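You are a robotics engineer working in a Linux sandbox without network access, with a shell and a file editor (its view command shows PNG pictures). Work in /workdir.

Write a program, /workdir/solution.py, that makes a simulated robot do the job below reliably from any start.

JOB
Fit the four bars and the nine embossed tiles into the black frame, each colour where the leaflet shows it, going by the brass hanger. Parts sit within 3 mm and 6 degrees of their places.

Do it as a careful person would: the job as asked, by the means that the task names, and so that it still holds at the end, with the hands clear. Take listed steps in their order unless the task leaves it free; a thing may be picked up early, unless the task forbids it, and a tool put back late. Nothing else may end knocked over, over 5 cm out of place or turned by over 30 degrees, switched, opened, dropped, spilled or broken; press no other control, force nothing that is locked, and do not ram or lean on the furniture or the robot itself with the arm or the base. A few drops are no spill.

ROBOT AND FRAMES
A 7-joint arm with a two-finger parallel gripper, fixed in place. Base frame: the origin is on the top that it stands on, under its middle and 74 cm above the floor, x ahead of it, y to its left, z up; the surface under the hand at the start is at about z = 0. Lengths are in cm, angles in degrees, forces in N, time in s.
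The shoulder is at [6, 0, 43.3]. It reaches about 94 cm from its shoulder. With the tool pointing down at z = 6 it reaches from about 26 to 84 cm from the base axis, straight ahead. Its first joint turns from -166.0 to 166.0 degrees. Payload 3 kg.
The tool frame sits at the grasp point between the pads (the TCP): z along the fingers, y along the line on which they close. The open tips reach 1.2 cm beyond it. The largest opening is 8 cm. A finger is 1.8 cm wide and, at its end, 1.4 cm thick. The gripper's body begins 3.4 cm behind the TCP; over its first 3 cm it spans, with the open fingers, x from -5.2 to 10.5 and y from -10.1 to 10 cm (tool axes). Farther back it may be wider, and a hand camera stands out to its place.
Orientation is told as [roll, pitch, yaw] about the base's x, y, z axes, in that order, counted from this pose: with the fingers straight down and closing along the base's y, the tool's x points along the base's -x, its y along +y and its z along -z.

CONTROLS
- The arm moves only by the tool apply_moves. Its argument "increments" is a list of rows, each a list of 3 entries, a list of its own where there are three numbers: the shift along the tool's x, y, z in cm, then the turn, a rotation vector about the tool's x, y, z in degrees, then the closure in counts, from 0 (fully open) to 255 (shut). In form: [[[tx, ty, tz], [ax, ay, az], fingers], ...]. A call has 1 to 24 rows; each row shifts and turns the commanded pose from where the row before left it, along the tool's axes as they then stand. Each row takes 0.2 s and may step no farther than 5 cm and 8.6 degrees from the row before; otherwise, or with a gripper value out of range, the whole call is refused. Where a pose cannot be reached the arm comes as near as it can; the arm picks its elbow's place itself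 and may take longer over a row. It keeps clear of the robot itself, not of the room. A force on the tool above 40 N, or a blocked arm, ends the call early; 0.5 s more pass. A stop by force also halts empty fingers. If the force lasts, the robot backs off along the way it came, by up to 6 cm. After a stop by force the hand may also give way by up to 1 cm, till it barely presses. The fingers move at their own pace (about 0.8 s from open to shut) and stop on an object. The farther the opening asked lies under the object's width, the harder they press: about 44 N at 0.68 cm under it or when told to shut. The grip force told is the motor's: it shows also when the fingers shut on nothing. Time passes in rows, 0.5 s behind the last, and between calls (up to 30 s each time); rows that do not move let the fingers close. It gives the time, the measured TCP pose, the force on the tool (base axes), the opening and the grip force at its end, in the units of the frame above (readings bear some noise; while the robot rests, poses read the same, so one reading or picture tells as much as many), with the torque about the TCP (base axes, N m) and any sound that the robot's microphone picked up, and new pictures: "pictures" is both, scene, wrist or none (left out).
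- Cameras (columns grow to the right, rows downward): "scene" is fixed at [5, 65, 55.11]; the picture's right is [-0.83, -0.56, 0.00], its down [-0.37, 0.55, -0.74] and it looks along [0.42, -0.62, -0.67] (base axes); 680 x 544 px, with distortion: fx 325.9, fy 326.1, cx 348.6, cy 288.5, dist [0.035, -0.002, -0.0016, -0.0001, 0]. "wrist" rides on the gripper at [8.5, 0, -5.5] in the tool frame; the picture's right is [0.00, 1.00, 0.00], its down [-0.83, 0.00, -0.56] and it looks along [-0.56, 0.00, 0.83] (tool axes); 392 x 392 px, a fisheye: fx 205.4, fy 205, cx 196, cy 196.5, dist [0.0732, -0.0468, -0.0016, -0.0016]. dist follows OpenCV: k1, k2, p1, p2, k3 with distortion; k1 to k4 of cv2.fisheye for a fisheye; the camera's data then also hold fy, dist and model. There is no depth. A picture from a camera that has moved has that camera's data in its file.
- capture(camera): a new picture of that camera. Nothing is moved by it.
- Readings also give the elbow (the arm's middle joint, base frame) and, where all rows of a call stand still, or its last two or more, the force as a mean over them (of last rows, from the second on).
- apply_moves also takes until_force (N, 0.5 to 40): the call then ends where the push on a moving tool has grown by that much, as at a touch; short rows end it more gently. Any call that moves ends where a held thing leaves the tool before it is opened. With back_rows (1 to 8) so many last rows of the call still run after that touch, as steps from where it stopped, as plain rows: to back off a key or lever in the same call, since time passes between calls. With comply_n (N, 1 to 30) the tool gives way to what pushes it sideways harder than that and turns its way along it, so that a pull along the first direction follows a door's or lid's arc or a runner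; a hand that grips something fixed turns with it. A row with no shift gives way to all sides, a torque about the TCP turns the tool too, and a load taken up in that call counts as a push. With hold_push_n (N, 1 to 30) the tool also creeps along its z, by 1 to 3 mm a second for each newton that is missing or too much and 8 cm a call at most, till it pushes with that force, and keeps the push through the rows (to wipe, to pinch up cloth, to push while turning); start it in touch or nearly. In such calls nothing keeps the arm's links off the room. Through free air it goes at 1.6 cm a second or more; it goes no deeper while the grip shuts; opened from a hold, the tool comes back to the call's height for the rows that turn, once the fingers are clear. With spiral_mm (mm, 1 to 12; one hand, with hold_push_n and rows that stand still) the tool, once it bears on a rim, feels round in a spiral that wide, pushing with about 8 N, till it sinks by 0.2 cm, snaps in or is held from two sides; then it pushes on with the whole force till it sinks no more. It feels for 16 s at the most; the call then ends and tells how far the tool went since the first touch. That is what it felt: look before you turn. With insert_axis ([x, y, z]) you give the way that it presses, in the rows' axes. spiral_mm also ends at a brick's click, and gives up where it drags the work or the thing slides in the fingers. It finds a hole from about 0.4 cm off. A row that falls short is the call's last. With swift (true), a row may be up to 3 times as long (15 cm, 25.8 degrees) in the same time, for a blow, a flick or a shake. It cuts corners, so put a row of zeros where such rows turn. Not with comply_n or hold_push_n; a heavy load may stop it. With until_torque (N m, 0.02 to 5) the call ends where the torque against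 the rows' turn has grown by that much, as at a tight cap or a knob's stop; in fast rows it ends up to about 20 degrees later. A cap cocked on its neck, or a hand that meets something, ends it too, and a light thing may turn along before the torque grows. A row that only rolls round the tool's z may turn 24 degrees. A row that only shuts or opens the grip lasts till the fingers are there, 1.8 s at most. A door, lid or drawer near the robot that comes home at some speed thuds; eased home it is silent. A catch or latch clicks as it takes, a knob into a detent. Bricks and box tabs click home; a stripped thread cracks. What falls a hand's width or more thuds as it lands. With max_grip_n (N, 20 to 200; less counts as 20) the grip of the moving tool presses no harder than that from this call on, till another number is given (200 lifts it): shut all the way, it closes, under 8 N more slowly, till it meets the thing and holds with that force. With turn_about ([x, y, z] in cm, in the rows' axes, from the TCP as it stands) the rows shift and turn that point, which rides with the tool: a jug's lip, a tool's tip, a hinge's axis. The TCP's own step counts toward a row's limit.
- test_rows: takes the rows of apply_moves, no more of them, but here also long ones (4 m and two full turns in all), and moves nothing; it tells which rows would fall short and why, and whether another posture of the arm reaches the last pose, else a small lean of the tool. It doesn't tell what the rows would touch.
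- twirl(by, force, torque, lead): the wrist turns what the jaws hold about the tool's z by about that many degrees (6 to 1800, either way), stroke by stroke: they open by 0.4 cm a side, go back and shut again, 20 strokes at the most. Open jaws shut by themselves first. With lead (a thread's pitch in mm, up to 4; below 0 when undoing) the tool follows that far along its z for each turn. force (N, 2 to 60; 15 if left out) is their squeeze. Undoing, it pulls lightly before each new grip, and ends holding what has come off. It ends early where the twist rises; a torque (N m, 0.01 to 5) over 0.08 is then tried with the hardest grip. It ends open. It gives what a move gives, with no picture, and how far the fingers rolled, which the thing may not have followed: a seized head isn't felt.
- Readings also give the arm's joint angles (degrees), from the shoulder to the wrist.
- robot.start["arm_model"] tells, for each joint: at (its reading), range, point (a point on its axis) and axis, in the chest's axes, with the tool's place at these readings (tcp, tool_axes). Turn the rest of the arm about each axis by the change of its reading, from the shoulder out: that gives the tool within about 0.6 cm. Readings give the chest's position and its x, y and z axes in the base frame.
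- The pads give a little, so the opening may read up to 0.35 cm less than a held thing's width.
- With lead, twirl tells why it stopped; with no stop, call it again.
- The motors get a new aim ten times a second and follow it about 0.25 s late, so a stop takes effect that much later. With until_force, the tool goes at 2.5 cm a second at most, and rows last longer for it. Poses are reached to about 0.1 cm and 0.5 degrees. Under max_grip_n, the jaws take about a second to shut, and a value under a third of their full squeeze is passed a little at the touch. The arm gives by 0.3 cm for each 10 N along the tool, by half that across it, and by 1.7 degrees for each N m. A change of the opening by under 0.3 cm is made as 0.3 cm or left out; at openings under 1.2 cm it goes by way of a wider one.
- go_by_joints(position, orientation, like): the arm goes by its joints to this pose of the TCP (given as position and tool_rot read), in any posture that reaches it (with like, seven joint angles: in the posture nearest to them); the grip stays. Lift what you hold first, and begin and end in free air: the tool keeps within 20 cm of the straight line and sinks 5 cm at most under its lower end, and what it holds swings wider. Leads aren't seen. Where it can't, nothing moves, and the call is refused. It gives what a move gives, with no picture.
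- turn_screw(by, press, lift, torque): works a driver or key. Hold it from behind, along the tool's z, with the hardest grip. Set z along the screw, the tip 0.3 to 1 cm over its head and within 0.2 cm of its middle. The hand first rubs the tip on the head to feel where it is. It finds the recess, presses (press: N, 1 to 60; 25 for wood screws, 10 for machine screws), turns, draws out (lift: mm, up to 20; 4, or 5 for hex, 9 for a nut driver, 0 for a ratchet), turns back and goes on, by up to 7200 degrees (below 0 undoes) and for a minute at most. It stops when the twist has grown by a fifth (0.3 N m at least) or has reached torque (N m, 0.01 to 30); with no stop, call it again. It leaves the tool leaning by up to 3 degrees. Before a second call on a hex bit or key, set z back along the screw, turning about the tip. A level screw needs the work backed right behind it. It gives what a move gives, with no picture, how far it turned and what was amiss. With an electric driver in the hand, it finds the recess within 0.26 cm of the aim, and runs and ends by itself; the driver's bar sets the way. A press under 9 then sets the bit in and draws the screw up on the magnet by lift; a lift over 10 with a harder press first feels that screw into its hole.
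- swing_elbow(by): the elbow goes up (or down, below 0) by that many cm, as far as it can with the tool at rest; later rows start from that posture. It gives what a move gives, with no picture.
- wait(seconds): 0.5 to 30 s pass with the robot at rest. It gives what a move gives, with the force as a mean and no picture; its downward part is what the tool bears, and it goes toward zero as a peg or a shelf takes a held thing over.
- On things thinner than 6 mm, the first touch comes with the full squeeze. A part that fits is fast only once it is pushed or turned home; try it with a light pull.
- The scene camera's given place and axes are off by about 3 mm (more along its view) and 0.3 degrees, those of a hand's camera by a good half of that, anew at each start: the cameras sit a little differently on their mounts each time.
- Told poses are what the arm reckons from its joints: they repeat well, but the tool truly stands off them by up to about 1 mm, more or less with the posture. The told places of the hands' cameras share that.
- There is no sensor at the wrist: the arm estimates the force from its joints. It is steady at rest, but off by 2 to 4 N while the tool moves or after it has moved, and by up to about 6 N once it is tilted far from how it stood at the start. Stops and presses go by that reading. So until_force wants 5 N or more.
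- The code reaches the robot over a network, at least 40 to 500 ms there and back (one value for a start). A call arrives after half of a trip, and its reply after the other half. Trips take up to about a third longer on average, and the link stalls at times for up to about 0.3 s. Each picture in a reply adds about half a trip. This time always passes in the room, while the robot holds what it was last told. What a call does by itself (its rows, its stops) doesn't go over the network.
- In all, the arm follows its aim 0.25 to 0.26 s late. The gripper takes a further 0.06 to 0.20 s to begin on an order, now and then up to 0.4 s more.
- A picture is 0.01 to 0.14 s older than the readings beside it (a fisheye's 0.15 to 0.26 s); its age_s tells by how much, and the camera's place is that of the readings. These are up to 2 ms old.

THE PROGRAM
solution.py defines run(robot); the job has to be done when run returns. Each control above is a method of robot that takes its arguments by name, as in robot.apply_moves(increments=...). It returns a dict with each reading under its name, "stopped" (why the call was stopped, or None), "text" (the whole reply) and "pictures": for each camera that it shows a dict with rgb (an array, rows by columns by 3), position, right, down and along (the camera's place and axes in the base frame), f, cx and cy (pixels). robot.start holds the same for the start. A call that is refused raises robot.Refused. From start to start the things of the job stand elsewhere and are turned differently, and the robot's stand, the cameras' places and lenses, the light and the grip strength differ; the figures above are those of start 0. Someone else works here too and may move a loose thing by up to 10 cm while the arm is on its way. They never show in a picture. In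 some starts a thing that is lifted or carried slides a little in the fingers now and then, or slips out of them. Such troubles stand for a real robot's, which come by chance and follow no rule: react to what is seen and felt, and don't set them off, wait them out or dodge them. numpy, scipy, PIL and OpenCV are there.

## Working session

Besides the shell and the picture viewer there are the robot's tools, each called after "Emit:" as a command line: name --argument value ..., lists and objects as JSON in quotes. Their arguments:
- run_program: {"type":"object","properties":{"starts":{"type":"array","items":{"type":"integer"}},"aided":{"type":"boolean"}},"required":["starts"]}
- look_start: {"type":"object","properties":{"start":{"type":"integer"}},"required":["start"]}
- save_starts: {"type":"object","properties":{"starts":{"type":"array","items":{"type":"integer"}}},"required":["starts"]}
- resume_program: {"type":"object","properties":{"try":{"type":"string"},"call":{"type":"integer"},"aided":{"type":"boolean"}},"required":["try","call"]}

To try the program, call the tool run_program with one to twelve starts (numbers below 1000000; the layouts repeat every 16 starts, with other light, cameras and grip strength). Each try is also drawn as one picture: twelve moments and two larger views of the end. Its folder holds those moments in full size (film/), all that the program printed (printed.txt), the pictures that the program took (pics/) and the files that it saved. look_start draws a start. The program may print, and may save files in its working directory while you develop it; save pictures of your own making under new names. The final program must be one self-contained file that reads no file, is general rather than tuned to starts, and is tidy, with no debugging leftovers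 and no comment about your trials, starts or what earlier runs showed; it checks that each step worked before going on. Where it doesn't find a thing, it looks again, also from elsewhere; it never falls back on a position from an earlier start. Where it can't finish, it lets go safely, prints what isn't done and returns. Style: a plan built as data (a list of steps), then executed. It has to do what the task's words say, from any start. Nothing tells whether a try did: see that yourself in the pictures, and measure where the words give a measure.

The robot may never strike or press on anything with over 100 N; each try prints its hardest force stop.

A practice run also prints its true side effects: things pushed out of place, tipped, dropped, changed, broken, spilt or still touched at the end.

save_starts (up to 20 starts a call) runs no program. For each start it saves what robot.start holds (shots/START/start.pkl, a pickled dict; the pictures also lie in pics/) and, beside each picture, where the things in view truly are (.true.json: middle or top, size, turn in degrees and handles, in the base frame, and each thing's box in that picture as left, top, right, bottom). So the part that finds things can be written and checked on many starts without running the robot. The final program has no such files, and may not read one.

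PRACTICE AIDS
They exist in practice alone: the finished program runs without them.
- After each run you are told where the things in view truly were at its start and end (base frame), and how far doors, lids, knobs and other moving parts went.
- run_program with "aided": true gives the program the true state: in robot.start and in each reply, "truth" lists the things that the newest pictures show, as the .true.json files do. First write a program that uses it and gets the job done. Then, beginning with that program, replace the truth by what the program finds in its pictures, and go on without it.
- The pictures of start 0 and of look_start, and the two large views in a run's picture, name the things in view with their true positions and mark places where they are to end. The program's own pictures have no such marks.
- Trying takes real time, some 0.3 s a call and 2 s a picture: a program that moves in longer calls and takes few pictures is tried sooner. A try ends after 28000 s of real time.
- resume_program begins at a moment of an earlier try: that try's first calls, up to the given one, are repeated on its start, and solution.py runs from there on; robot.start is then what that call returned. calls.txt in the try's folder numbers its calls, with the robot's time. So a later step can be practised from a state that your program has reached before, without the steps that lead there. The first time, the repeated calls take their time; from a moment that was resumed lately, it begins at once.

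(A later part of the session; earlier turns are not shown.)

```bash
cd /workdir && ls && wc -l src/*.py && cat build.sh && cat src/a_geometry.py src/c_arm.py
```

```text
__pycache__
b1.py
b10.py
b11.py
b12.py
b13.py
b14.py
b15.py
b16.py
b17.py
b18.py
b19.py
b2.py
b20.py
b3.py
b4.py
b5.py
b6.py
b7.py
b8.py
b9.py
base.py
both.sh
build.sh
cam.py
dev_drop.py
dev_head.py
dev_tail.py
ed.py
ev.sh
exp.py
kin.py
lg.py
lib.py
m.png
meas.py
ml.py
mont.py
nn.sh
o1.txt
o2.txt
pics
replay.py
runs
shots
solution.py
src
src_v12
src_v14
src_v15
start0
t1.py
t10.py
t11.py
t12.py
t13.py
t14.py
t15.py
t16.py
t17.py
t18.py
t19.py
t2.py
t20.py
t21.py
t3.py
t30.py
t31.py
t32.py
t33.py
t34.py
t4.py
t5.py
t6.py
t6dbg.py
t7.py
t8.py
t9.py
v
  200 src/a_geometry.py
  422 src/b_vision.py
  214 src/c_arm.py
  241 src/d_bench.py
  466 src/e_job.py
   26 src/f_plan.py
   44 src/g_run.py
 1613 total
#!/bin/bash
cd /workdir
if [ "$1" = final ]; then cat src/*.py | grep -v '# dev$' > solution.py; else cat src/*.py dev_head.py dev_tail.py > solution.py; fi
python3 -m py_compile solution.py && wc -l solution.py
"""Builds the tile panel: four bars and nine tiles go into the frame as the leaflet shows.

Lengths are in cm, angles in degrees, poses are 4 x 4 matrices in the base frame.
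"""
import copy
import heapq
import itertools
from collections.abc import Callable
from dataclasses import dataclass

import cv2
import numpy as np
from scipy.optimize import linear_sum_assignment
from scipy.spatial.transform import Rotation

# ---------------------------------------------------------------- poses

TOOL_DOWN = np.diag([-1.0, 1.0, -1.0, 1.0])


def pose(position=(0, 0, 0), turn=(0, 0, 0)):
    """A pose from a position and a rotation vector; both may be stacks."""
    position, turn = np.broadcast_arrays(np.asarray(position, float), np.asarray(turn, float))
    out = np.zeros(position.shape[:-1] + (4, 4))
    out[..., :3, :3] = Rotation.from_rotvec(np.radians(turn)).as_matrix()
    out[..., :3, 3] = position
    out[..., 3, 3] = 1
    return out


def spin(yaw):
    return pose(turn=(0, 0, yaw))


def inverse(T):
    return np.linalg.inv(T)


def carry(T, points):
    """Points given in the axes of T, seen from outside; T may be a stack."""
    return points @ np.swapaxes(T[..., :3, :3], -1, -2) + T[..., None, :3, 3]


def offsets(T):
    """The six numbers that pose() would make T from."""
    return np.concatenate([T[..., :3, 3], Rotation.from_matrix(T[..., :3, :3]).as_rotvec(degrees=True)], -1)


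def heading(T):
    return np.degrees(np.arctan2(T[1, 0], T[0, 0]))


def tilt(T):
    return np.degrees(np.arccos(np.clip(T[2, 2], -1, 1)))


def wrap(angle, period=360):
    return (angle + period / 2) % period - period / 2


def unit(vectors):
    return vectors / (np.linalg.norm(vectors, axis=-1, keepdims=True) + 1e-12)


def tool_pose(position, yaw=0.0, pitch=0.0):
    return pose(position, (0, 0, yaw)) @ pose(turn=(0, pitch, 0)) @ TOOL_DOWN


def raised(T, height):
    return pose((0, 0, height)) @ T


def moved_to(T, x=None, z=None):
    return pose((0 if x is None else x - T[0, 3], 0, 0 if z is None else z - T[2, 3])) @ T


def levelled(T):
    return pose(T[:3, 3], (0, 0, heading(T)))


def apart(a, b):
    return np.linalg.norm(a[:3, 3] - b[:3, 3])


def backed(T, distance):
    """A tool pose drawn back along its fingers."""
    return T @ pose((0, 0, -distance))


# ---------------------------------------------------------------- shapes

class Shape:
    """A solid made of boxes, with sample points along its edges; a crown on top takes room but shows no edges."""

    def __init__(self, boxes, spacing=0.25, crown=0.0):
        self.boxes = self.bulk = np.sort(np.array(boxes, float), axis=1)
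        samples = {}
        for box, axis, sides in itertools.product(self.boxes, range(3), itertools.product((0, 1), repeat=2)):
            others = [i for i in range(3) if i != axis]
            count = max(2, round((box[1, axis] - box[0, axis]) / spacing))
            points = np.zeros((count, 3))
            points[:, axis] = np.linspace(*box[:, axis], 2 * count + 1)[1::2]
            points[:, others] = box[sides, others]
            normals = np.eye(3)[others] * (2 * np.array(sides)[:, None] - 1)
            filled = sum(self.distance(points + 0.01 * np.array(signs) @ normals) < 0
                         for signs in itertools.product((-1, 1), repeat=2))
            for point in points[filled == 1]:
                samples[tuple(point.round(2))] = [point, np.eye(3)[axis], *normals]
        self.points, self.tangents, *self.normals = np.array(list(samples.values())).swapaxes(0, 1)
        self.bulk = self.boxes + [(0, 0, 0), (0, 0, crown)]
        self.low, self.high = self.bulk[:, 0].min(0), self.bulk[:, 1].max(0)
        self.corners = np.array(list(itertools.product(*zip(self.low, self.high))))

    def distance(self, points):
        """How far the points lie outside; below 0 inside."""
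        over = np.maximum(self.bulk[:, 0] - points[:, None], points[:, None] - self.bulk[:, 1])
        return (np.linalg.norm(np.maximum(over, 0), axis=-1) + np.minimum(over.max(-1), 0)).min(1)

    def cast(self, origin, rays):
        """How far each ray goes till it meets the solid, and a number for the face it meets."""
        ends = (self.boxes[None] - origin) / np.where(np.abs(rays) < 1e-9, 1e-9, rays)[:, None, None]
        enter, leave = ends.min(2), ends.max(2).min(-1)
        depth = enter.max(-1)
        depth[(depth >= leave) | (depth < 0)] = np.inf
        rows, box = np.arange(len(rays)), depth.argmin(1)
        axis = enter[rows, box].argmax(-1)
        level = self.boxes[box, (rays[rows, axis] < 0).astype(int), axis]
        return depth[rows, box], 3 * np.round(20 * level) + axis


def block(x, y, z):
    """A box from a range, or a half size, along each axis."""
    return np.array([(-side, side) if np.isscalar(side) else side for side in (x, y, z)], float).T


PITCH = 5.4          # from cell to cell; the bars lie half way between
FLOOR, RIM = 0.6, 1.8
ON_EDGE = pose((0.45, 0, 0.6), (0, -21, 0))      # from a tile's place to how it lies with one edge caught on a wall
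BOARD = 0.8          # height of the boards that the loose parts lie on

TILE = Shape([block(2, 2, (-1.1, 1.0))], crown=0.1)
TILE_FACE = Shape([block(2, 2, (0.98, 1.0))])
DARK_BAR = Shape([block(8.15, 0.6, (-0.6, 0))]
                 + [block(x, 0.6, (0, 0.6)) for x in ((-8.15, -3.35), 2.05, (3.35, 8.15))])
PALE_BAR = Shape(DARK_BAR.boxes * (1, 1, -1))
PALE_FACE = Shape([block(8.15, 0.6, (0.58, 0.6))])
WALL = [block((8.2, 8.9), 8.9, (FLOOR, RIM))] + [
    block((7.5, 8.2), y, (FLOOR, RIM)) for y in ((-8.2, -3.35), 2.05, (3.35, 8.2))]
FRAME_WALLS = Shape([carry(spin(90 * side), box).round(3) for side in range(4) for box in WALL], 0.35)
HANGER = block((8.9, 10.2), 0.9, (1.2, 1.45))
FRAME = Shape([block(8.9, 8.9, (0, FLOOR)), HANGER, *FRAME_WALLS.boxes], 0.35)
LEAFLET = Shape([block((0, 0.2), 21, (0, 30))], 1.0)
LEAFLET_LEAN = 29
LEAFLET_BULK = Shape([block((0, 15), 21, (0, 30))], 10)
STAND = Shape([block((-20, 14.9), (-13.8, 21.8), (5.2, 10.3)), block((-10, 13.4), 8, (10, 50))], 5)
FOOT_RADIUS = 10.0   # the arm keeps its hand this far from the axis of its first joint
HAND = Shape([block(2.1, 10.1, (-5.5, -3.4)), block(3.1, 10.1, (-10, -5.5)), block((-5.2, 0), 2.6, (-10, -5.4)),
              block(5.2, 5.2, (-28, -10)), block((3, 8), 0.6, (-10.5, -7))], 0.8)
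HAND_POINTS = np.concatenate([HAND.points, carry(pose((8.5, 0, -5.5), (0, -34, 0)),
                                                 Shape([block(1.5, 1.5, (-3, 0))], 0.5).points)])
FINGER = Shape([block(0.95, (0, 1.4), (-0.6, 1.2)), block(1.05, (0, 2.0), (-1.5, -0.6)),
                block(1.05, (0, 2.6), (-3.4, -1.5))], 0.2)


@dataclass(eq=False)
class Thing:
    kind: str
    shape: Shape
    pose: np.ndarray = None
    slot: np.ndarray = None     # once a part is fitted: its pose in the frame's axes

    @property
    def name(self):
        return {FRAME: "frame", LEAFLET: "leaflet", TILE: f"{self.kind} tile"}.get(self.shape, f"{self.kind} bar")

    @property
    def width(self):
        return 2 * self.shape.high[1]

    @property
    def figure(self):
        """What stands out of it in a picture: a pale bar's sides are dim, and the frame's floor is like the table."""
        return {PALE_BAR: PALE_FACE, FRAME: FRAME_WALLS}.get(self.shape, self.shape)

    @property
    def turns(self):
        """The turns that leave it looking the same."""
        return [spin(yaw) for yaw in range(0, 360, 90 if self.shape in (TILE, FRAME) else 180)]

    def turned_like(self, T, model):
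        return max((T @ turn for turn in self.turns), key=lambda turned: turned[:3, 0] @ model[:3, 0])


class Failed(Exception):
    """Something did not work out; the message says what."""


def finger_poses(tool, opening):
    return [tool @ spin(yaw) @ pose((0, opening / 2, 0)) for yaw in (0, 180)]


# ---------------------------------------------------------------- the arm

SHOULDER = np.array([6.0, 0.0, 43.3])
YAW_MIDDLE = 45      # the middle of the wrist's range, counted from the way the arm points
FULL_OPENING = 8.0


def radii(points):
    return np.linalg.norm((points - SHOULDER)[..., :2], axis=-1)


def azimuth(T):
    x, y, _ = T[:3, 3] - SHOULDER
    return np.degrees(np.arctan2(y, x))


def cramp(T):
    """By how much the wrist comes nearer to the shoulder than the elbow likes."""
    wrist = backed(T, 20.7)[:3, 3] - SHOULDER
    inward = np.cross(T[:3, 2], np.cross(wrist * (1, 1, 0), T[:3, 2]))
    return max(0.0, 22 - np.linalg.norm(wrist - 8.8 * unit(inward)))


def yaw_and_lean(T):
    """Splits a tool pose's turn into a yaw that the wrist can wind to and the lean that is left."""
    turn = Rotation.from_matrix((T @ TOOL_DOWN)[:3, :3])
    yaw = 2 * np.degrees(np.arctan2(*turn.as_quat()[2:]))
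    middle = azimuth(T) + YAW_MIDDLE
    return middle + wrap(yaw - middle), offsets(spin(-yaw) @ T @ TOOL_DOWN)[3:]


def between(start, end, step=4.5, turn=8.0):
    """Tool poses on a straight line after start, up to end."""
    (yaw0, lean0), (yaw1, lean1) = yaw_and_lean(start), yaw_and_lean(end)
    shift = end[:3, 3] - start[:3, 3]
    count = int(max(np.linalg.norm(shift) / step, (abs(yaw1 - yaw0) + np.linalg.norm(lean1 - lean0)) / turn)) + 1
    return [pose(start[:3, 3] + t * shift, (0, 0, yaw0 + t * (yaw1 - yaw0)))
            @ pose(turn=lean0 + t * (lean1 - lean0)) @ TOOL_DOWN for t in np.arange(1, count + 1) / count]


def along(stops, **pace):
    return [T for start, end in zip(stops, stops[1:]) for T in between(start, end, **pace)]


class Linkage:
    """The arm's joints. Postures come in stacks, each a row of seven angles."""

    END_MARGINS = np.array([10, 10, 90, 1.3, 80, 4, 8])

    def __init__(self, start):
        model, chest = start["arm_model"], np.array(start["chest position"])
        self.known, (self.low, self.high) = np.array(model["at"]), np.transpose(model["range"])
        self.points, self.axes = (model["point"] + chest)[:, None], unit(np.array(model["axis"]))[:, None]
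        self.tool = pose(model["tcp"] + chest, Rotation.from_matrix(np.transpose(model["tool_axes"])).as_rotvec(degrees=True))
        self.twists = np.zeros((7, 4, 4))
        self.twists[:, :3, :3] = np.cross(np.eye(3), self.axes)
        self.twists[:, :3, 3] = np.cross(self.points, self.axes)[:, 0]

    def lay_out(self, postures):
        """For each posture: the tool's pose, and a point on each joint's axis and its direction."""
        change = np.radians(postures - self.known)[..., None, None]
        turns = np.eye(4) + np.sin(change) * self.twists + (1 - np.cos(change)) * self.twists @ self.twists
        chain = np.stack(list(itertools.accumulate(turns.swapaxes(0, 1), np.matmul)), 1)
        axes = self.axes @ chain[..., :3, :3].swapaxes(-1, -2)
        return chain[:, -1] @ self.tool, carry(chain, self.points)[:, :, 0], axes[:, :, 0]

    def slopes(self, postures):
        """The tool's poses, and how they shift and turn with each joint."""
        tools, points, axes = self.lay_out(postures)
        return tools, np.concatenate([np.radians(np.cross(axes, tools[:, None, :3, 3] - points)), axes], -1).swapaxes(1, 2)

    def follow(self, postures, poses):
        """The postures at each of the poses, if the arm gets from one to the next by the least joint motion."""
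        for T in poses:
            for _ in range(2):
                tools, slopes = self.slopes(postures)
                misses = np.hstack([(T - tools)[:, :3, 3], offsets(T @ inverse(tools))[:, 3:]])
                postures = postures + (np.linalg.pinv(slopes) @ misses[..., None])[..., 0]
            yield postures

    def swivelled(self, posture, by):
        """Postures that differ from one by so many degrees, with the tool staying about where it is."""
        idle = np.linalg.svd(self.slopes(posture[None])[1][0])[2][-1]
        return posture + np.outer(by, idle * np.sign(idle[2]))

    def plain(self, T, swivel):
        """The posture for a tool pose with the elbow high, or swivelled from there to one side."""
        way = azimuth(T)
        postures = np.array([[way, 10, 0, 150, 0, 20, way - yaw_and_lean(T)[0]]])
        *_, postures = self.follow(postures, between(self.lay_out(postures)[0][0], T))
        for _ in range(6):
            postures = next(self.follow(self.swivelled(postures[0], [swivel / 6]), [T]))
        return postures[0]

    def ease(self, postures):
        """By how many degrees the joints keep off their ends, beyond a margin."""
        return (np.minimum(postures - self.low, self.high - postures) - self.END_MARGINS).min()

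    def knuckles(self, postures):
        """The middles of the balls that stand for the elbow, and of those for the wrist."""
        _, points, axes = self.lay_out(postures)
        return [np.concatenate([points[:, joint] + aside * axes[:, joint] for aside in asides])
                for joint, asides in ((3, (-5.5, 5.5)), (5, (0, 7.5)))]


class Arm:
    """Moves the tool to poses in the base frame and keeps the last readings."""

    def __init__(self, robot, room):
        self.robot, self.room = robot, room     # room tells how near some points come to the walls and the leaflet
        self.reading = robot.start
        self.linkage = Linkage(robot.start)
        self.aim = self.tool
        self.asked = FULL_OPENING

    @property
    def tool(self):
        T = pose(self.reading["position"])
        T[:3, :3] = Rotation.from_euler("xyz", self.reading["tool_rot"], degrees=True).as_matrix()
        return T @ TOOL_DOWN

    @property
    def opening(self):
        return self.reading["opening"]

    @property
    def posture(self):
        return np.array(self.reading["joint angles"])

    @property
    def twisted(self):
        """Whether the elbow or the wrist has swung far to one side, from where less is in reach."""
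        return abs(self.posture[2]) > 25 or abs(self.posture[4]) > 45

    def holds(self, part):
        return abs(self.opening - part.width + 0.1) < 0.35

    def rows(self, poses):
        closure = int(round(255 * (1 - self.asked / FULL_OPENING)))
        steps = [offsets(inverse(a) @ b).tolist() for a, b in zip([self.aim] + poses, poses)]
        return [[step[:3], step[3:], closure] for step in steps]

    def link_room(self, postures):
        """The room that elbow and wrist have beyond their margins, from the walls and from the arm's own foot."""
        elbows, wrists = self.linkage.knuckles(postures)
        return min(self.room(np.concatenate([elbows, wrists])) - 8, radii(wrists).min() - 14.5)

    def at_ease(self, stops, slack=0.0):
        """Whether the joints will keep off their ends and the links off the room, or at least get no nearer."""
        poses = along([self.aim, *stops])
        doubt = min(len(poses) / 3, 7)
        forecast = self.linkage.follow(self.linkage.swivelled(self.posture, (-doubt, 0, doubt)), [self.aim, *poses])
        spares = (np.array([self.linkage.ease(postures), self.link_room(postures)]) for postures in forecast)
        least = np.minimum(next(spares) - 0.2, -slack)
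        return all((spare >= least).all() for spare in spares)

    def reaches(self, stops, slack=0.0):
        """Whether the stops are well within reach: at the edge of it, the arm may throw its elbow sideways."""
        if not self.at_ease(stops, slack):
            return False
        nearer = [pose((0.4 * slack - 0.7) * (unit((T[:3, 3] - SHOULDER) * (1, 1, 0)) + (0, 0, 1))) @ T for T in stops]
        try:
            answer = self.robot.test_rows(increments=self.rows(along([self.aim, *nearer], step=25, turn=60)))
        except self.robot.Refused:
            return False
        return "fall short" not in answer["text"]

    def imagined(self, T, swivel):
        """The arm as it would stand after a swing to T, for forecasts only."""
        other = copy.copy(self)
        other.aim, other.reading = T, {"joint angles": self.linkage.plain(T, swivel)}
        other.reaches = other.at_ease
        return other

    def move(self, *stops, step=4.5, turn=8.0, rest=0, picture=False, **guards):
        """Goes through the stops and rests for some rows; tells whether it got there."""
        poses = along([self.aim, *stops], step=step, turn=turn)
        poses += (poses[-1:] or [self.aim]) * rest
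        size = 14 if step > 4 else 24
        while poses:
            batch, poses = poses[:size], poses[size:]
            extra = {"pictures": "wrist"} if picture and not poses else {}
            self.reading = self.robot.apply_moves(increments=self.rows(batch), **guards, **extra)
            self.aim = batch[-1]
            if self.reading["stopped"] or "out of reach" in self.reading["text"]:
                self.aim = self.tool
                return False
            if poses and not self.at_ease(poses[:size], 1.3):
                note("off the forecast", np.round(self.posture))  # dev
                return False
        if apart(self.aim, self.tool) > 0.2:
            self.aim = self.tool
        return True

    def grip(self, opening):
        self.asked = opening
        self.move(rest=1)
        self.move(rest=2)

    def swing(self, goal, swivel, passable):
        """Goes by the joints to the plain posture at the goal, if all on the way is passable; tells whether it did."""
        postures = np.linspace(self.posture, self.linkage.plain(goal, swivel), 30)
        if (self.link_room(postures) < min(self.link_room(postures[:1]) - 0.2, 0)
                or not all(map(passable, self.linkage.lay_out(postures)[0]))):
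            return False
        turn = Rotation.from_matrix((goal @ TOOL_DOWN)[:3, :3]).as_euler("xyz", degrees=True)
        try:
            self.reading = self.robot.go_by_joints(position=goal[:3, 3].tolist(), orientation=turn.tolist(),
                                                   like=postures[-1].tolist())
        except self.robot.Refused:
            return False
        self.aim = self.tool
        return not self.reading["stopped"]
```

```bash
cd /workdir && cat src/d_bench.py src/f_plan.py src/g_run.py
```

```text
# ---------------------------------------------------------------- room to move

@dataclass(frozen=True)
class Margins:
    tips: float     # between the fingers, or a part in them, and what lies on the table
    body: float     # between all else


SWINGING, TRAVELLING, PLANNED, LEAST = Margins(1.2, 1.4), Margins(0.5, 0.9), Margins(0.15, 0.9), Margins(0.05, 0.35)


class Bench:
    """What is known of the things on the table, and the room that they leave the hand."""

    def __init__(self):
        self.leaflet = Thing("paper", LEAFLET)
        self.frame = Thing("black", FRAME)
        self.parts = [Thing(kind, shape) for kind, shape in [("dark", DARK_BAR), ("pale", PALE_BAR)] * 2]
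        self.parts += [Thing(colour, TILE) for colour in COLOURS]
        self.hanger_seen = False
        self.ends = (-np.inf, np.inf)       # the y of the walls to the right and left

    def put_frame(self, T):
        self.frame.pose = T
        for part in self.parts:
            if part.slot is not None:
                part.pose = T @ part.slot

    @property
    def fitted(self):
        return [part for part in self.parts if part.slot is not None]

    def solids(self, but=None):
        return [(thing.shape, thing.pose) for thing in [self.frame, *self.parts]
                if thing is not but and thing.pose is not None]

    def gap(self, points, but=None):
        """How near the points come to the table and the things that lie on it."""
        nearest = points[:, 2].min()
        for shape, T in self.solids(but):
            local = (points - T[:3, 3]) @ T[:3, :3]
            local = local[((local > shape.low - 1.5) & (local < shape.high + 1.5)).all(1)]
            if len(local):
                nearest = min(nearest, shape.distance(local).min())
        return nearest

    def neighbours(self, part):
        """The loose parts within a hand's reach of a part, nearest first."""
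        points = carry(part.pose, part.shape.points)
        gaps = {other: other.shape.distance(carry(inverse(other.pose), points)).min() for other in self.parts
                if other is not part and other.pose is not None and other.slot is None}
        return sorted((other for other in gaps if gaps[other] < 4), key=gaps.get)

    def vacant(self, part, T):
        """Whether the core of a part at T is mostly outside the things known so far."""
        core = carry(T, grid(np.linspace(-0.7, 0.7, 9) * part.shape.high[0], [0]).reshape(-1, 3))
        return np.mean([self.gap(point[None], part) > 0 for point in core]) > 0.5

    def room(self, points):
        """How near the points come to the walls and the leaflet."""
        nearest = min(points[:, 1].min() - self.ends[0], self.ends[1] - points[:, 1].max())
        if self.leaflet.pose is not None:
            nearest = min(nearest, LEAFLET_BULK.distance(carry(inverse(self.leaflet.pose), points)).min())
        return nearest - 0.4

    def spare(self, tool, opening, held=None, grip=None, margins=PLANNED):
        """The room that the hand, and a part held at grip, have beyond their margins; below 0 means too near."""
        body = carry(tool, HAND_POINTS)
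        tips = np.concatenate([carry(T, FINGER.points) for T in finger_poses(tool, opening)])
        if grip is not None:
            tips = np.concatenate([tips, carry(tool @ grip, held.shape.points)])
        everything = np.concatenate([body, tips])
        robot = min(STAND.distance(everything).min(), radii(body).min() - FOOT_RADIUS)
        berth = min(robot, self.room(everything), self.gap(body, held), body[:, 2].min() - BOARD)
        return min(berth - margins.body, self.gap(tips, held) - margins.tips)

    def clear(self, stops, *hand, least=0.0, margins=PLANNED):
        return all(self.spare(T, *hand, margins=margins) >= least for T in reversed(along(stops, step=2, turn=10)))

    def routes(self, start, goal, *hand):
        """Lists of stops that lead clear of everything to the goal, low and direct ones first."""
        least = max(min(0, *[self.spare(T, *hand, margins=TRAVELLING) for T in (start, goal)]), -0.55)
        least = min(least, self.spare(start, *hand, margins=TRAVELLING)) - 0.05
        ends = np.array([start[2, 3], goal[2, 3]])
        profiles = {tuple(levels) for levels in (ends, [min(ends)] * 2, [max(ends)] * 2)}
        found = []
        for rise, lane, (first, last) in itertools.product((0, 1.5, 5), (None, 33, 29, 38), profiles):
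            stops = [moved_to(start, x, first + rise) for x in (None, lane)]
            stops += [moved_to(goal, x, last + rise) for x in (lane, None)] + [goal]
            stops = [T for T, before in zip(stops, [start] + stops) if not np.allclose(T, before)] or [goal]
            way = along([start, *stops], step=4, turn=20)
            found.append((rise + 0.15 * len(way) + 0.3 * sum(map(cramp, way)), stops))
        for _, stops in sorted(found, key=lambda entry: entry[0]):
            if self.clear([start, *stops], *hand, least=least, margins=TRAVELLING):
                yield stops

    def open_ground(self, ground):
        """Where on the ground a thing may lie: off the robot's stand and the leaflet."""
        points = ground.reshape(-1, 3)
        free = STAND.distance(points * (1, 1, 0) + (0, 0, 8)) > 1
        if self.leaflet.pose is not None:
            ahead, aside, _ = carry(inverse(levelled(self.leaflet.pose)), points).T
            free &= (ahead < -0.5) | (np.abs(aside) > 23 + ahead)
        return free.reshape(ground.shape[:-1])

    def free_spots(self, part, near, views):
        """Poses on level ground with room all round where a part can be set down for a while, nearest first."""
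        length, width, half_height = part.shape.high + (1, 1, 0)
        patch = grid(np.linspace(-length, length, 15), np.linspace(-width, width, 7), BOARD).reshape(-1, 3)
        spots = []
        ys = np.arange(self.ends[0] + 20, self.ends[1] - 20, 2)
        for x, y, yaw in itertools.product(range(26, 40, 2), ys, (0,) if part.shape is TILE else (0, 90)):
            points = carry(pose((x, y, 0), (0, 0, yaw)), patch)
            view = min(views, key=lambda view: abs(view.pose[1, 3] - y))
            pixels = view.project(points)
            wood = sample(view.likeness("wood"), pixels).mean()
            if abs(wood - 0.5) > 0.46 and view.shows(pixels).all() and self.gap(points + (0, 0, 0.8)) > 1.4:
                spots.append(pose((x, y, half_height + (BOARD if wood < 0.5 else 0)), (0, 0, yaw)))
        return sorted(spots, key=lambda T: apart(T, near) + 3 * abs(T[0, 3] - 32))


# ---------------------------------------------------------------- grasps

LOOK_BACK = 6.0      # the hand looks at a part from this far behind its grasp,
LOOK_AFTER = 5.5     # and from this far behind where it has let it go
SWING_TOLLS = {0: 1.5, -35: 3, 35: 3, -60: 4.5}      # the cost of first swinging the elbow to that swivel
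CARRY = {TILE: 4.0, DARK_BAR: 3.0, PALE_BAR: 3.0}     # height of a carried part's underside
ENTRY = [(-0.18, -0.18, -0.3, 1, 1),     # shifts towards the corner, depth, shares of the roll and of the pitch
         (-0.18, -0.18, 0.21, 1, 1),
         (0.14, -0.18, 0.21, 1, 1),
         (0.19, -0.18, 0.21, 1, 0),
         (0.19, 0.16, 0.21, 1, 0),
         (0.19, 0.24, 0.3, 0, 0)]


@dataclass
class Transfer:
    """A way to take a part and set it down."""
    source: np.ndarray      # the part's pose, turned so that the fingers close along its y
    hold: np.ndarray        # the open tool in the part's axes
    grip: np.ndarray        # the part in the shut tool's axes
    goal: np.ndarray        # the part's pose when set down
    opening: float = None
    drop: float = None      # it is let go this far above the goal
    cost: float = None

    @property
    def grasp(self):
        return self.source @ self.hold


def holds(shape):
    """Cost, hold and grip of each way to put the pads on the sides of a part."""
    leans = [(0, pitch) for pitch in (0, 10, -10, 19, -19, 26, -26, 31, -31, 36, -36, 42)]
    shifts, depths = (0, 0.8, -0.8), (1.3, 0.7)
    if shape is not TILE:
        leans += itertools.product((8, -8, 15, -15), (0, 10, -10))
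        shifts, depths = shifts + (5.4, -5.4), (0.9,)
    ways = list(itertools.product(leans, shifts, depths))
    if shape is TILE:       # by its raised end, when it has caught on a wall between other tiles
        ways += itertools.product([(0, 19), (0, -19)], (1.2, -1.2), (0.9,))
    for (roll, pitch), shift, depth in ways:
        heel = 0.95 * np.sin(np.radians(abs(pitch)))
        if depth - heel > 0.52:
            hold = backed(pose((shift, 0, shape.high[2] - depth + heel), (0, pitch, 0)) @ TOOL_DOWN, 1.2)
            cost = 0.1 * abs(pitch) + 0.3 * abs(roll) + 1.5 * np.sqrt(abs(shift)) + 3 * (depths[0] - depth)
            yield cost, pose((0, 0, 0.012 * abs(roll)), (roll, 0, 0)) @ hold, inverse(hold)


def winding(*tools):
    """A cost for turning the wrist from each of these poses to the next, and for nearing its ends."""
    yaws = np.array([yaw_and_lean(T)[0] - azimuth(T) - YAW_MIDDLE for T in tools])
    return np.abs(np.diff(yaws)).sum() / 200 + np.maximum(np.abs(yaws[1:]) - 135, 0).sum() / 10


def lifted(part, tool, grip):
    """The tool drawn back along its fingers till the part is at carrying height."""
    low = carry(tool @ grip, part.shape.corners)[:, 2].min()
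    return backed(tool, max(CARRY[part.shape] - low, 1.5) / -tool[2, 2])


def hovering(part, goal, grip):
    """The tool with the part at carrying height over its goal."""
    return raised(goal, CARRY[part.shape] - goal[2, 3] - part.shape.low[2]) @ inverse(grip)


def ready_pose(bench, grasp):
    """A pose in free air that is turned like a grasp; None if there is none."""
    places = [(x, np.clip(grasp[1, 3] + y, bench.ends[0] + 20, bench.ends[1] - 20), z)
              for y in (0, 10, -10) for x, z in ((36, 16), (36, 21), (40, 21), (32, 16))]
    poses = (pose(place - grasp[:3, 3]) @ grasp for place in places)
    return next((T for T in poses if cramp(T) == 0 and bench.spare(T, FULL_OPENING, margins=SWINGING) > 0), None)


def release_opening(part):
    return part.width + 0.7


def lowest_drop(bench, part, goal, grip, drops=(0.05, 0.3, 0.5, 0.7, 0.9), margins=PLANNED):
    """How far above its goal a part has to be let go for the fingers to clear its neighbours; None if too far."""
    for drop in drops:
        stops = [raised(goal, drop + height) @ inverse(grip) for height in (6, 0)]
        if bench.clear(stops, release_opening(part), part, margins=margins):
            return drop
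    return None


def entry(part, goal, corner):
    """Poses that dip one corner of a part into its place, slide it against the two walls there and level it."""
    roll, pitch = (5, 5) if part.shape is TILE else (14, 1.6)
    x, y = corner
    pivot = part.shape.high * (x, y, -1)
    return [goal @ pose(pivot + (x * ahead, y * aside, RIM - FLOOR - depth), (-y * roll * rolled, x * pitch * pitched, 0))
            @ pose(-pivot) for ahead, aside, depth, rolled, pitched in ENTRY]


def transfers(bench, part, goals, start, shunned):
    """Ways to bring a part to one of the goals that touch nothing else, best first."""
    queue, widths = [], {}
    for turn, (cost, hold, grip) in itertools.product(part.turns, holds(part.shape)):
        source = part.pose @ turn
        cost += 5 * sum(apart(source @ hold, T) < 1 and np.linalg.norm(offsets(inverse(T) @ source @ hold)[3:]) < 7 for T in shunned)
        for goal in [goal @ turn for goal in goals for turn in part.turns]:
            tools = backed(source @ hold, LOOK_BACK), hovering(part, goal, grip)
            heapq.heappush(queue, (cost + winding(start, *tools) + 0.1 * sum(map(cramp, tools)), len(queue),
                                   Transfer(source, hold, grip, goal)))
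    while queue:
        cost, number, way = heapq.heappop(queue)
        if way.drop is not None:
            way.cost = cost
            yield way
            continue
        grasp = way.grasp
        if grasp.tobytes() not in widths:
            widths[grasp.tobytes()] = next((part.width + play for play in (1.4, 0.8)
                                            if bench.clear([backed(grasp, LOOK_BACK), grasp], part.width + play)), None)
        way.opening = widths[grasp.tobytes()]
        way.drop = way.opening and lowest_drop(bench, part, way.goal, way.grip)
        if way.drop:
            heapq.heappush(queue, (cost + 2 * way.drop + 2 * (part.width + 1.4 - way.opening), number, way))

# ---------------------------------------------------------------- the plan

@dataclass
class Step:
    name: str
    skill: Callable         # a method of Job; it raises Failed unless it has seen or felt that it worked
    details: tuple = ()
    vital: bool = True      # the later steps can't be done without it


OPENING = [Step("look over the table", Job.take_stock), Step("read the leaflet", Job.read_leaflet)]
CLOSING = [Step("clear the hand", Job.retire)]


def building_plan(colours, pale_towards_hanger):
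    """The leaflet's order: dark bars, pale bars, then the tiles row by row from the hanger's side.

    The places are in the frame's axes, whose x points to the hanger."""
    yaw = 0 if pale_towards_hanger else 90
    plan = [Step(f"fit the {which} {kind} bar", Job.fit, (kind, spin(turn) @ pose((0, side * PITCH / 2, FLOOR + 0.6))))
            for kind, turn in (("dark", yaw - 90), ("pale", yaw)) for which, side in (("first", 1), ("second", -1))]
    for row, column in itertools.product((1, 0, -1), (1, -1, 0)):
        colour, slot = colours[row, column], pose((PITCH * row, PITCH * column, FLOOR + 1.1))
        plan.append(Step(f"fit the {colour} tile", Job.fit, (colour, slot), vital=False))
    return plan


def attempt(job, step, tries=6):
    """Does a step; after a mishap the hand is freed and the table looked over before anything else is tried."""
    for _ in range(tries):
        try:
            if job.shaken:
                job.recover()
            step.skill(job, *step.details)
            return True
        except (Failed, job.arm.robot.Refused, ValueError) as trouble:
            if not isinstance(trouble, Failed): import traceback; print('CRASH', traceback.format_exc())  # dev
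            print(f"Trouble at '{step.name}': {trouble}")
            job.shaken = True
    return False


def execute(job, plan):
    """Does the steps in their order and gives those that are left undone."""
    undone = []
    for number, step in enumerate(plan):
        if not attempt(job, step):
            if step.vital:
                return undone + plan[number:]
            undone.append(step)
    return undone


def run(robot):
    job = Job(robot)
    undone = execute(job, OPENING)
    if not undone:
        plan = building_plan(*job.layout) + [Step("check the panel", Job.inspect, vital=False)]
        for _ in range(2):
            undone = execute(job, plan)
            if all(part.slot is not None for part in job.bench.parts):
                break
    job.shaken = False
    undone += execute(job, CLOSING)
    missing = [part.name for part in job.bench.parts if part.slot is None]
    if missing or undone:
        print("Not done:", ", ".join([step.name for step in undone]) or "-", "| not in the frame:", ", ".join(missing) or "-")
    else:
        print("All four bars and nine tiles sit in the frame.")
```

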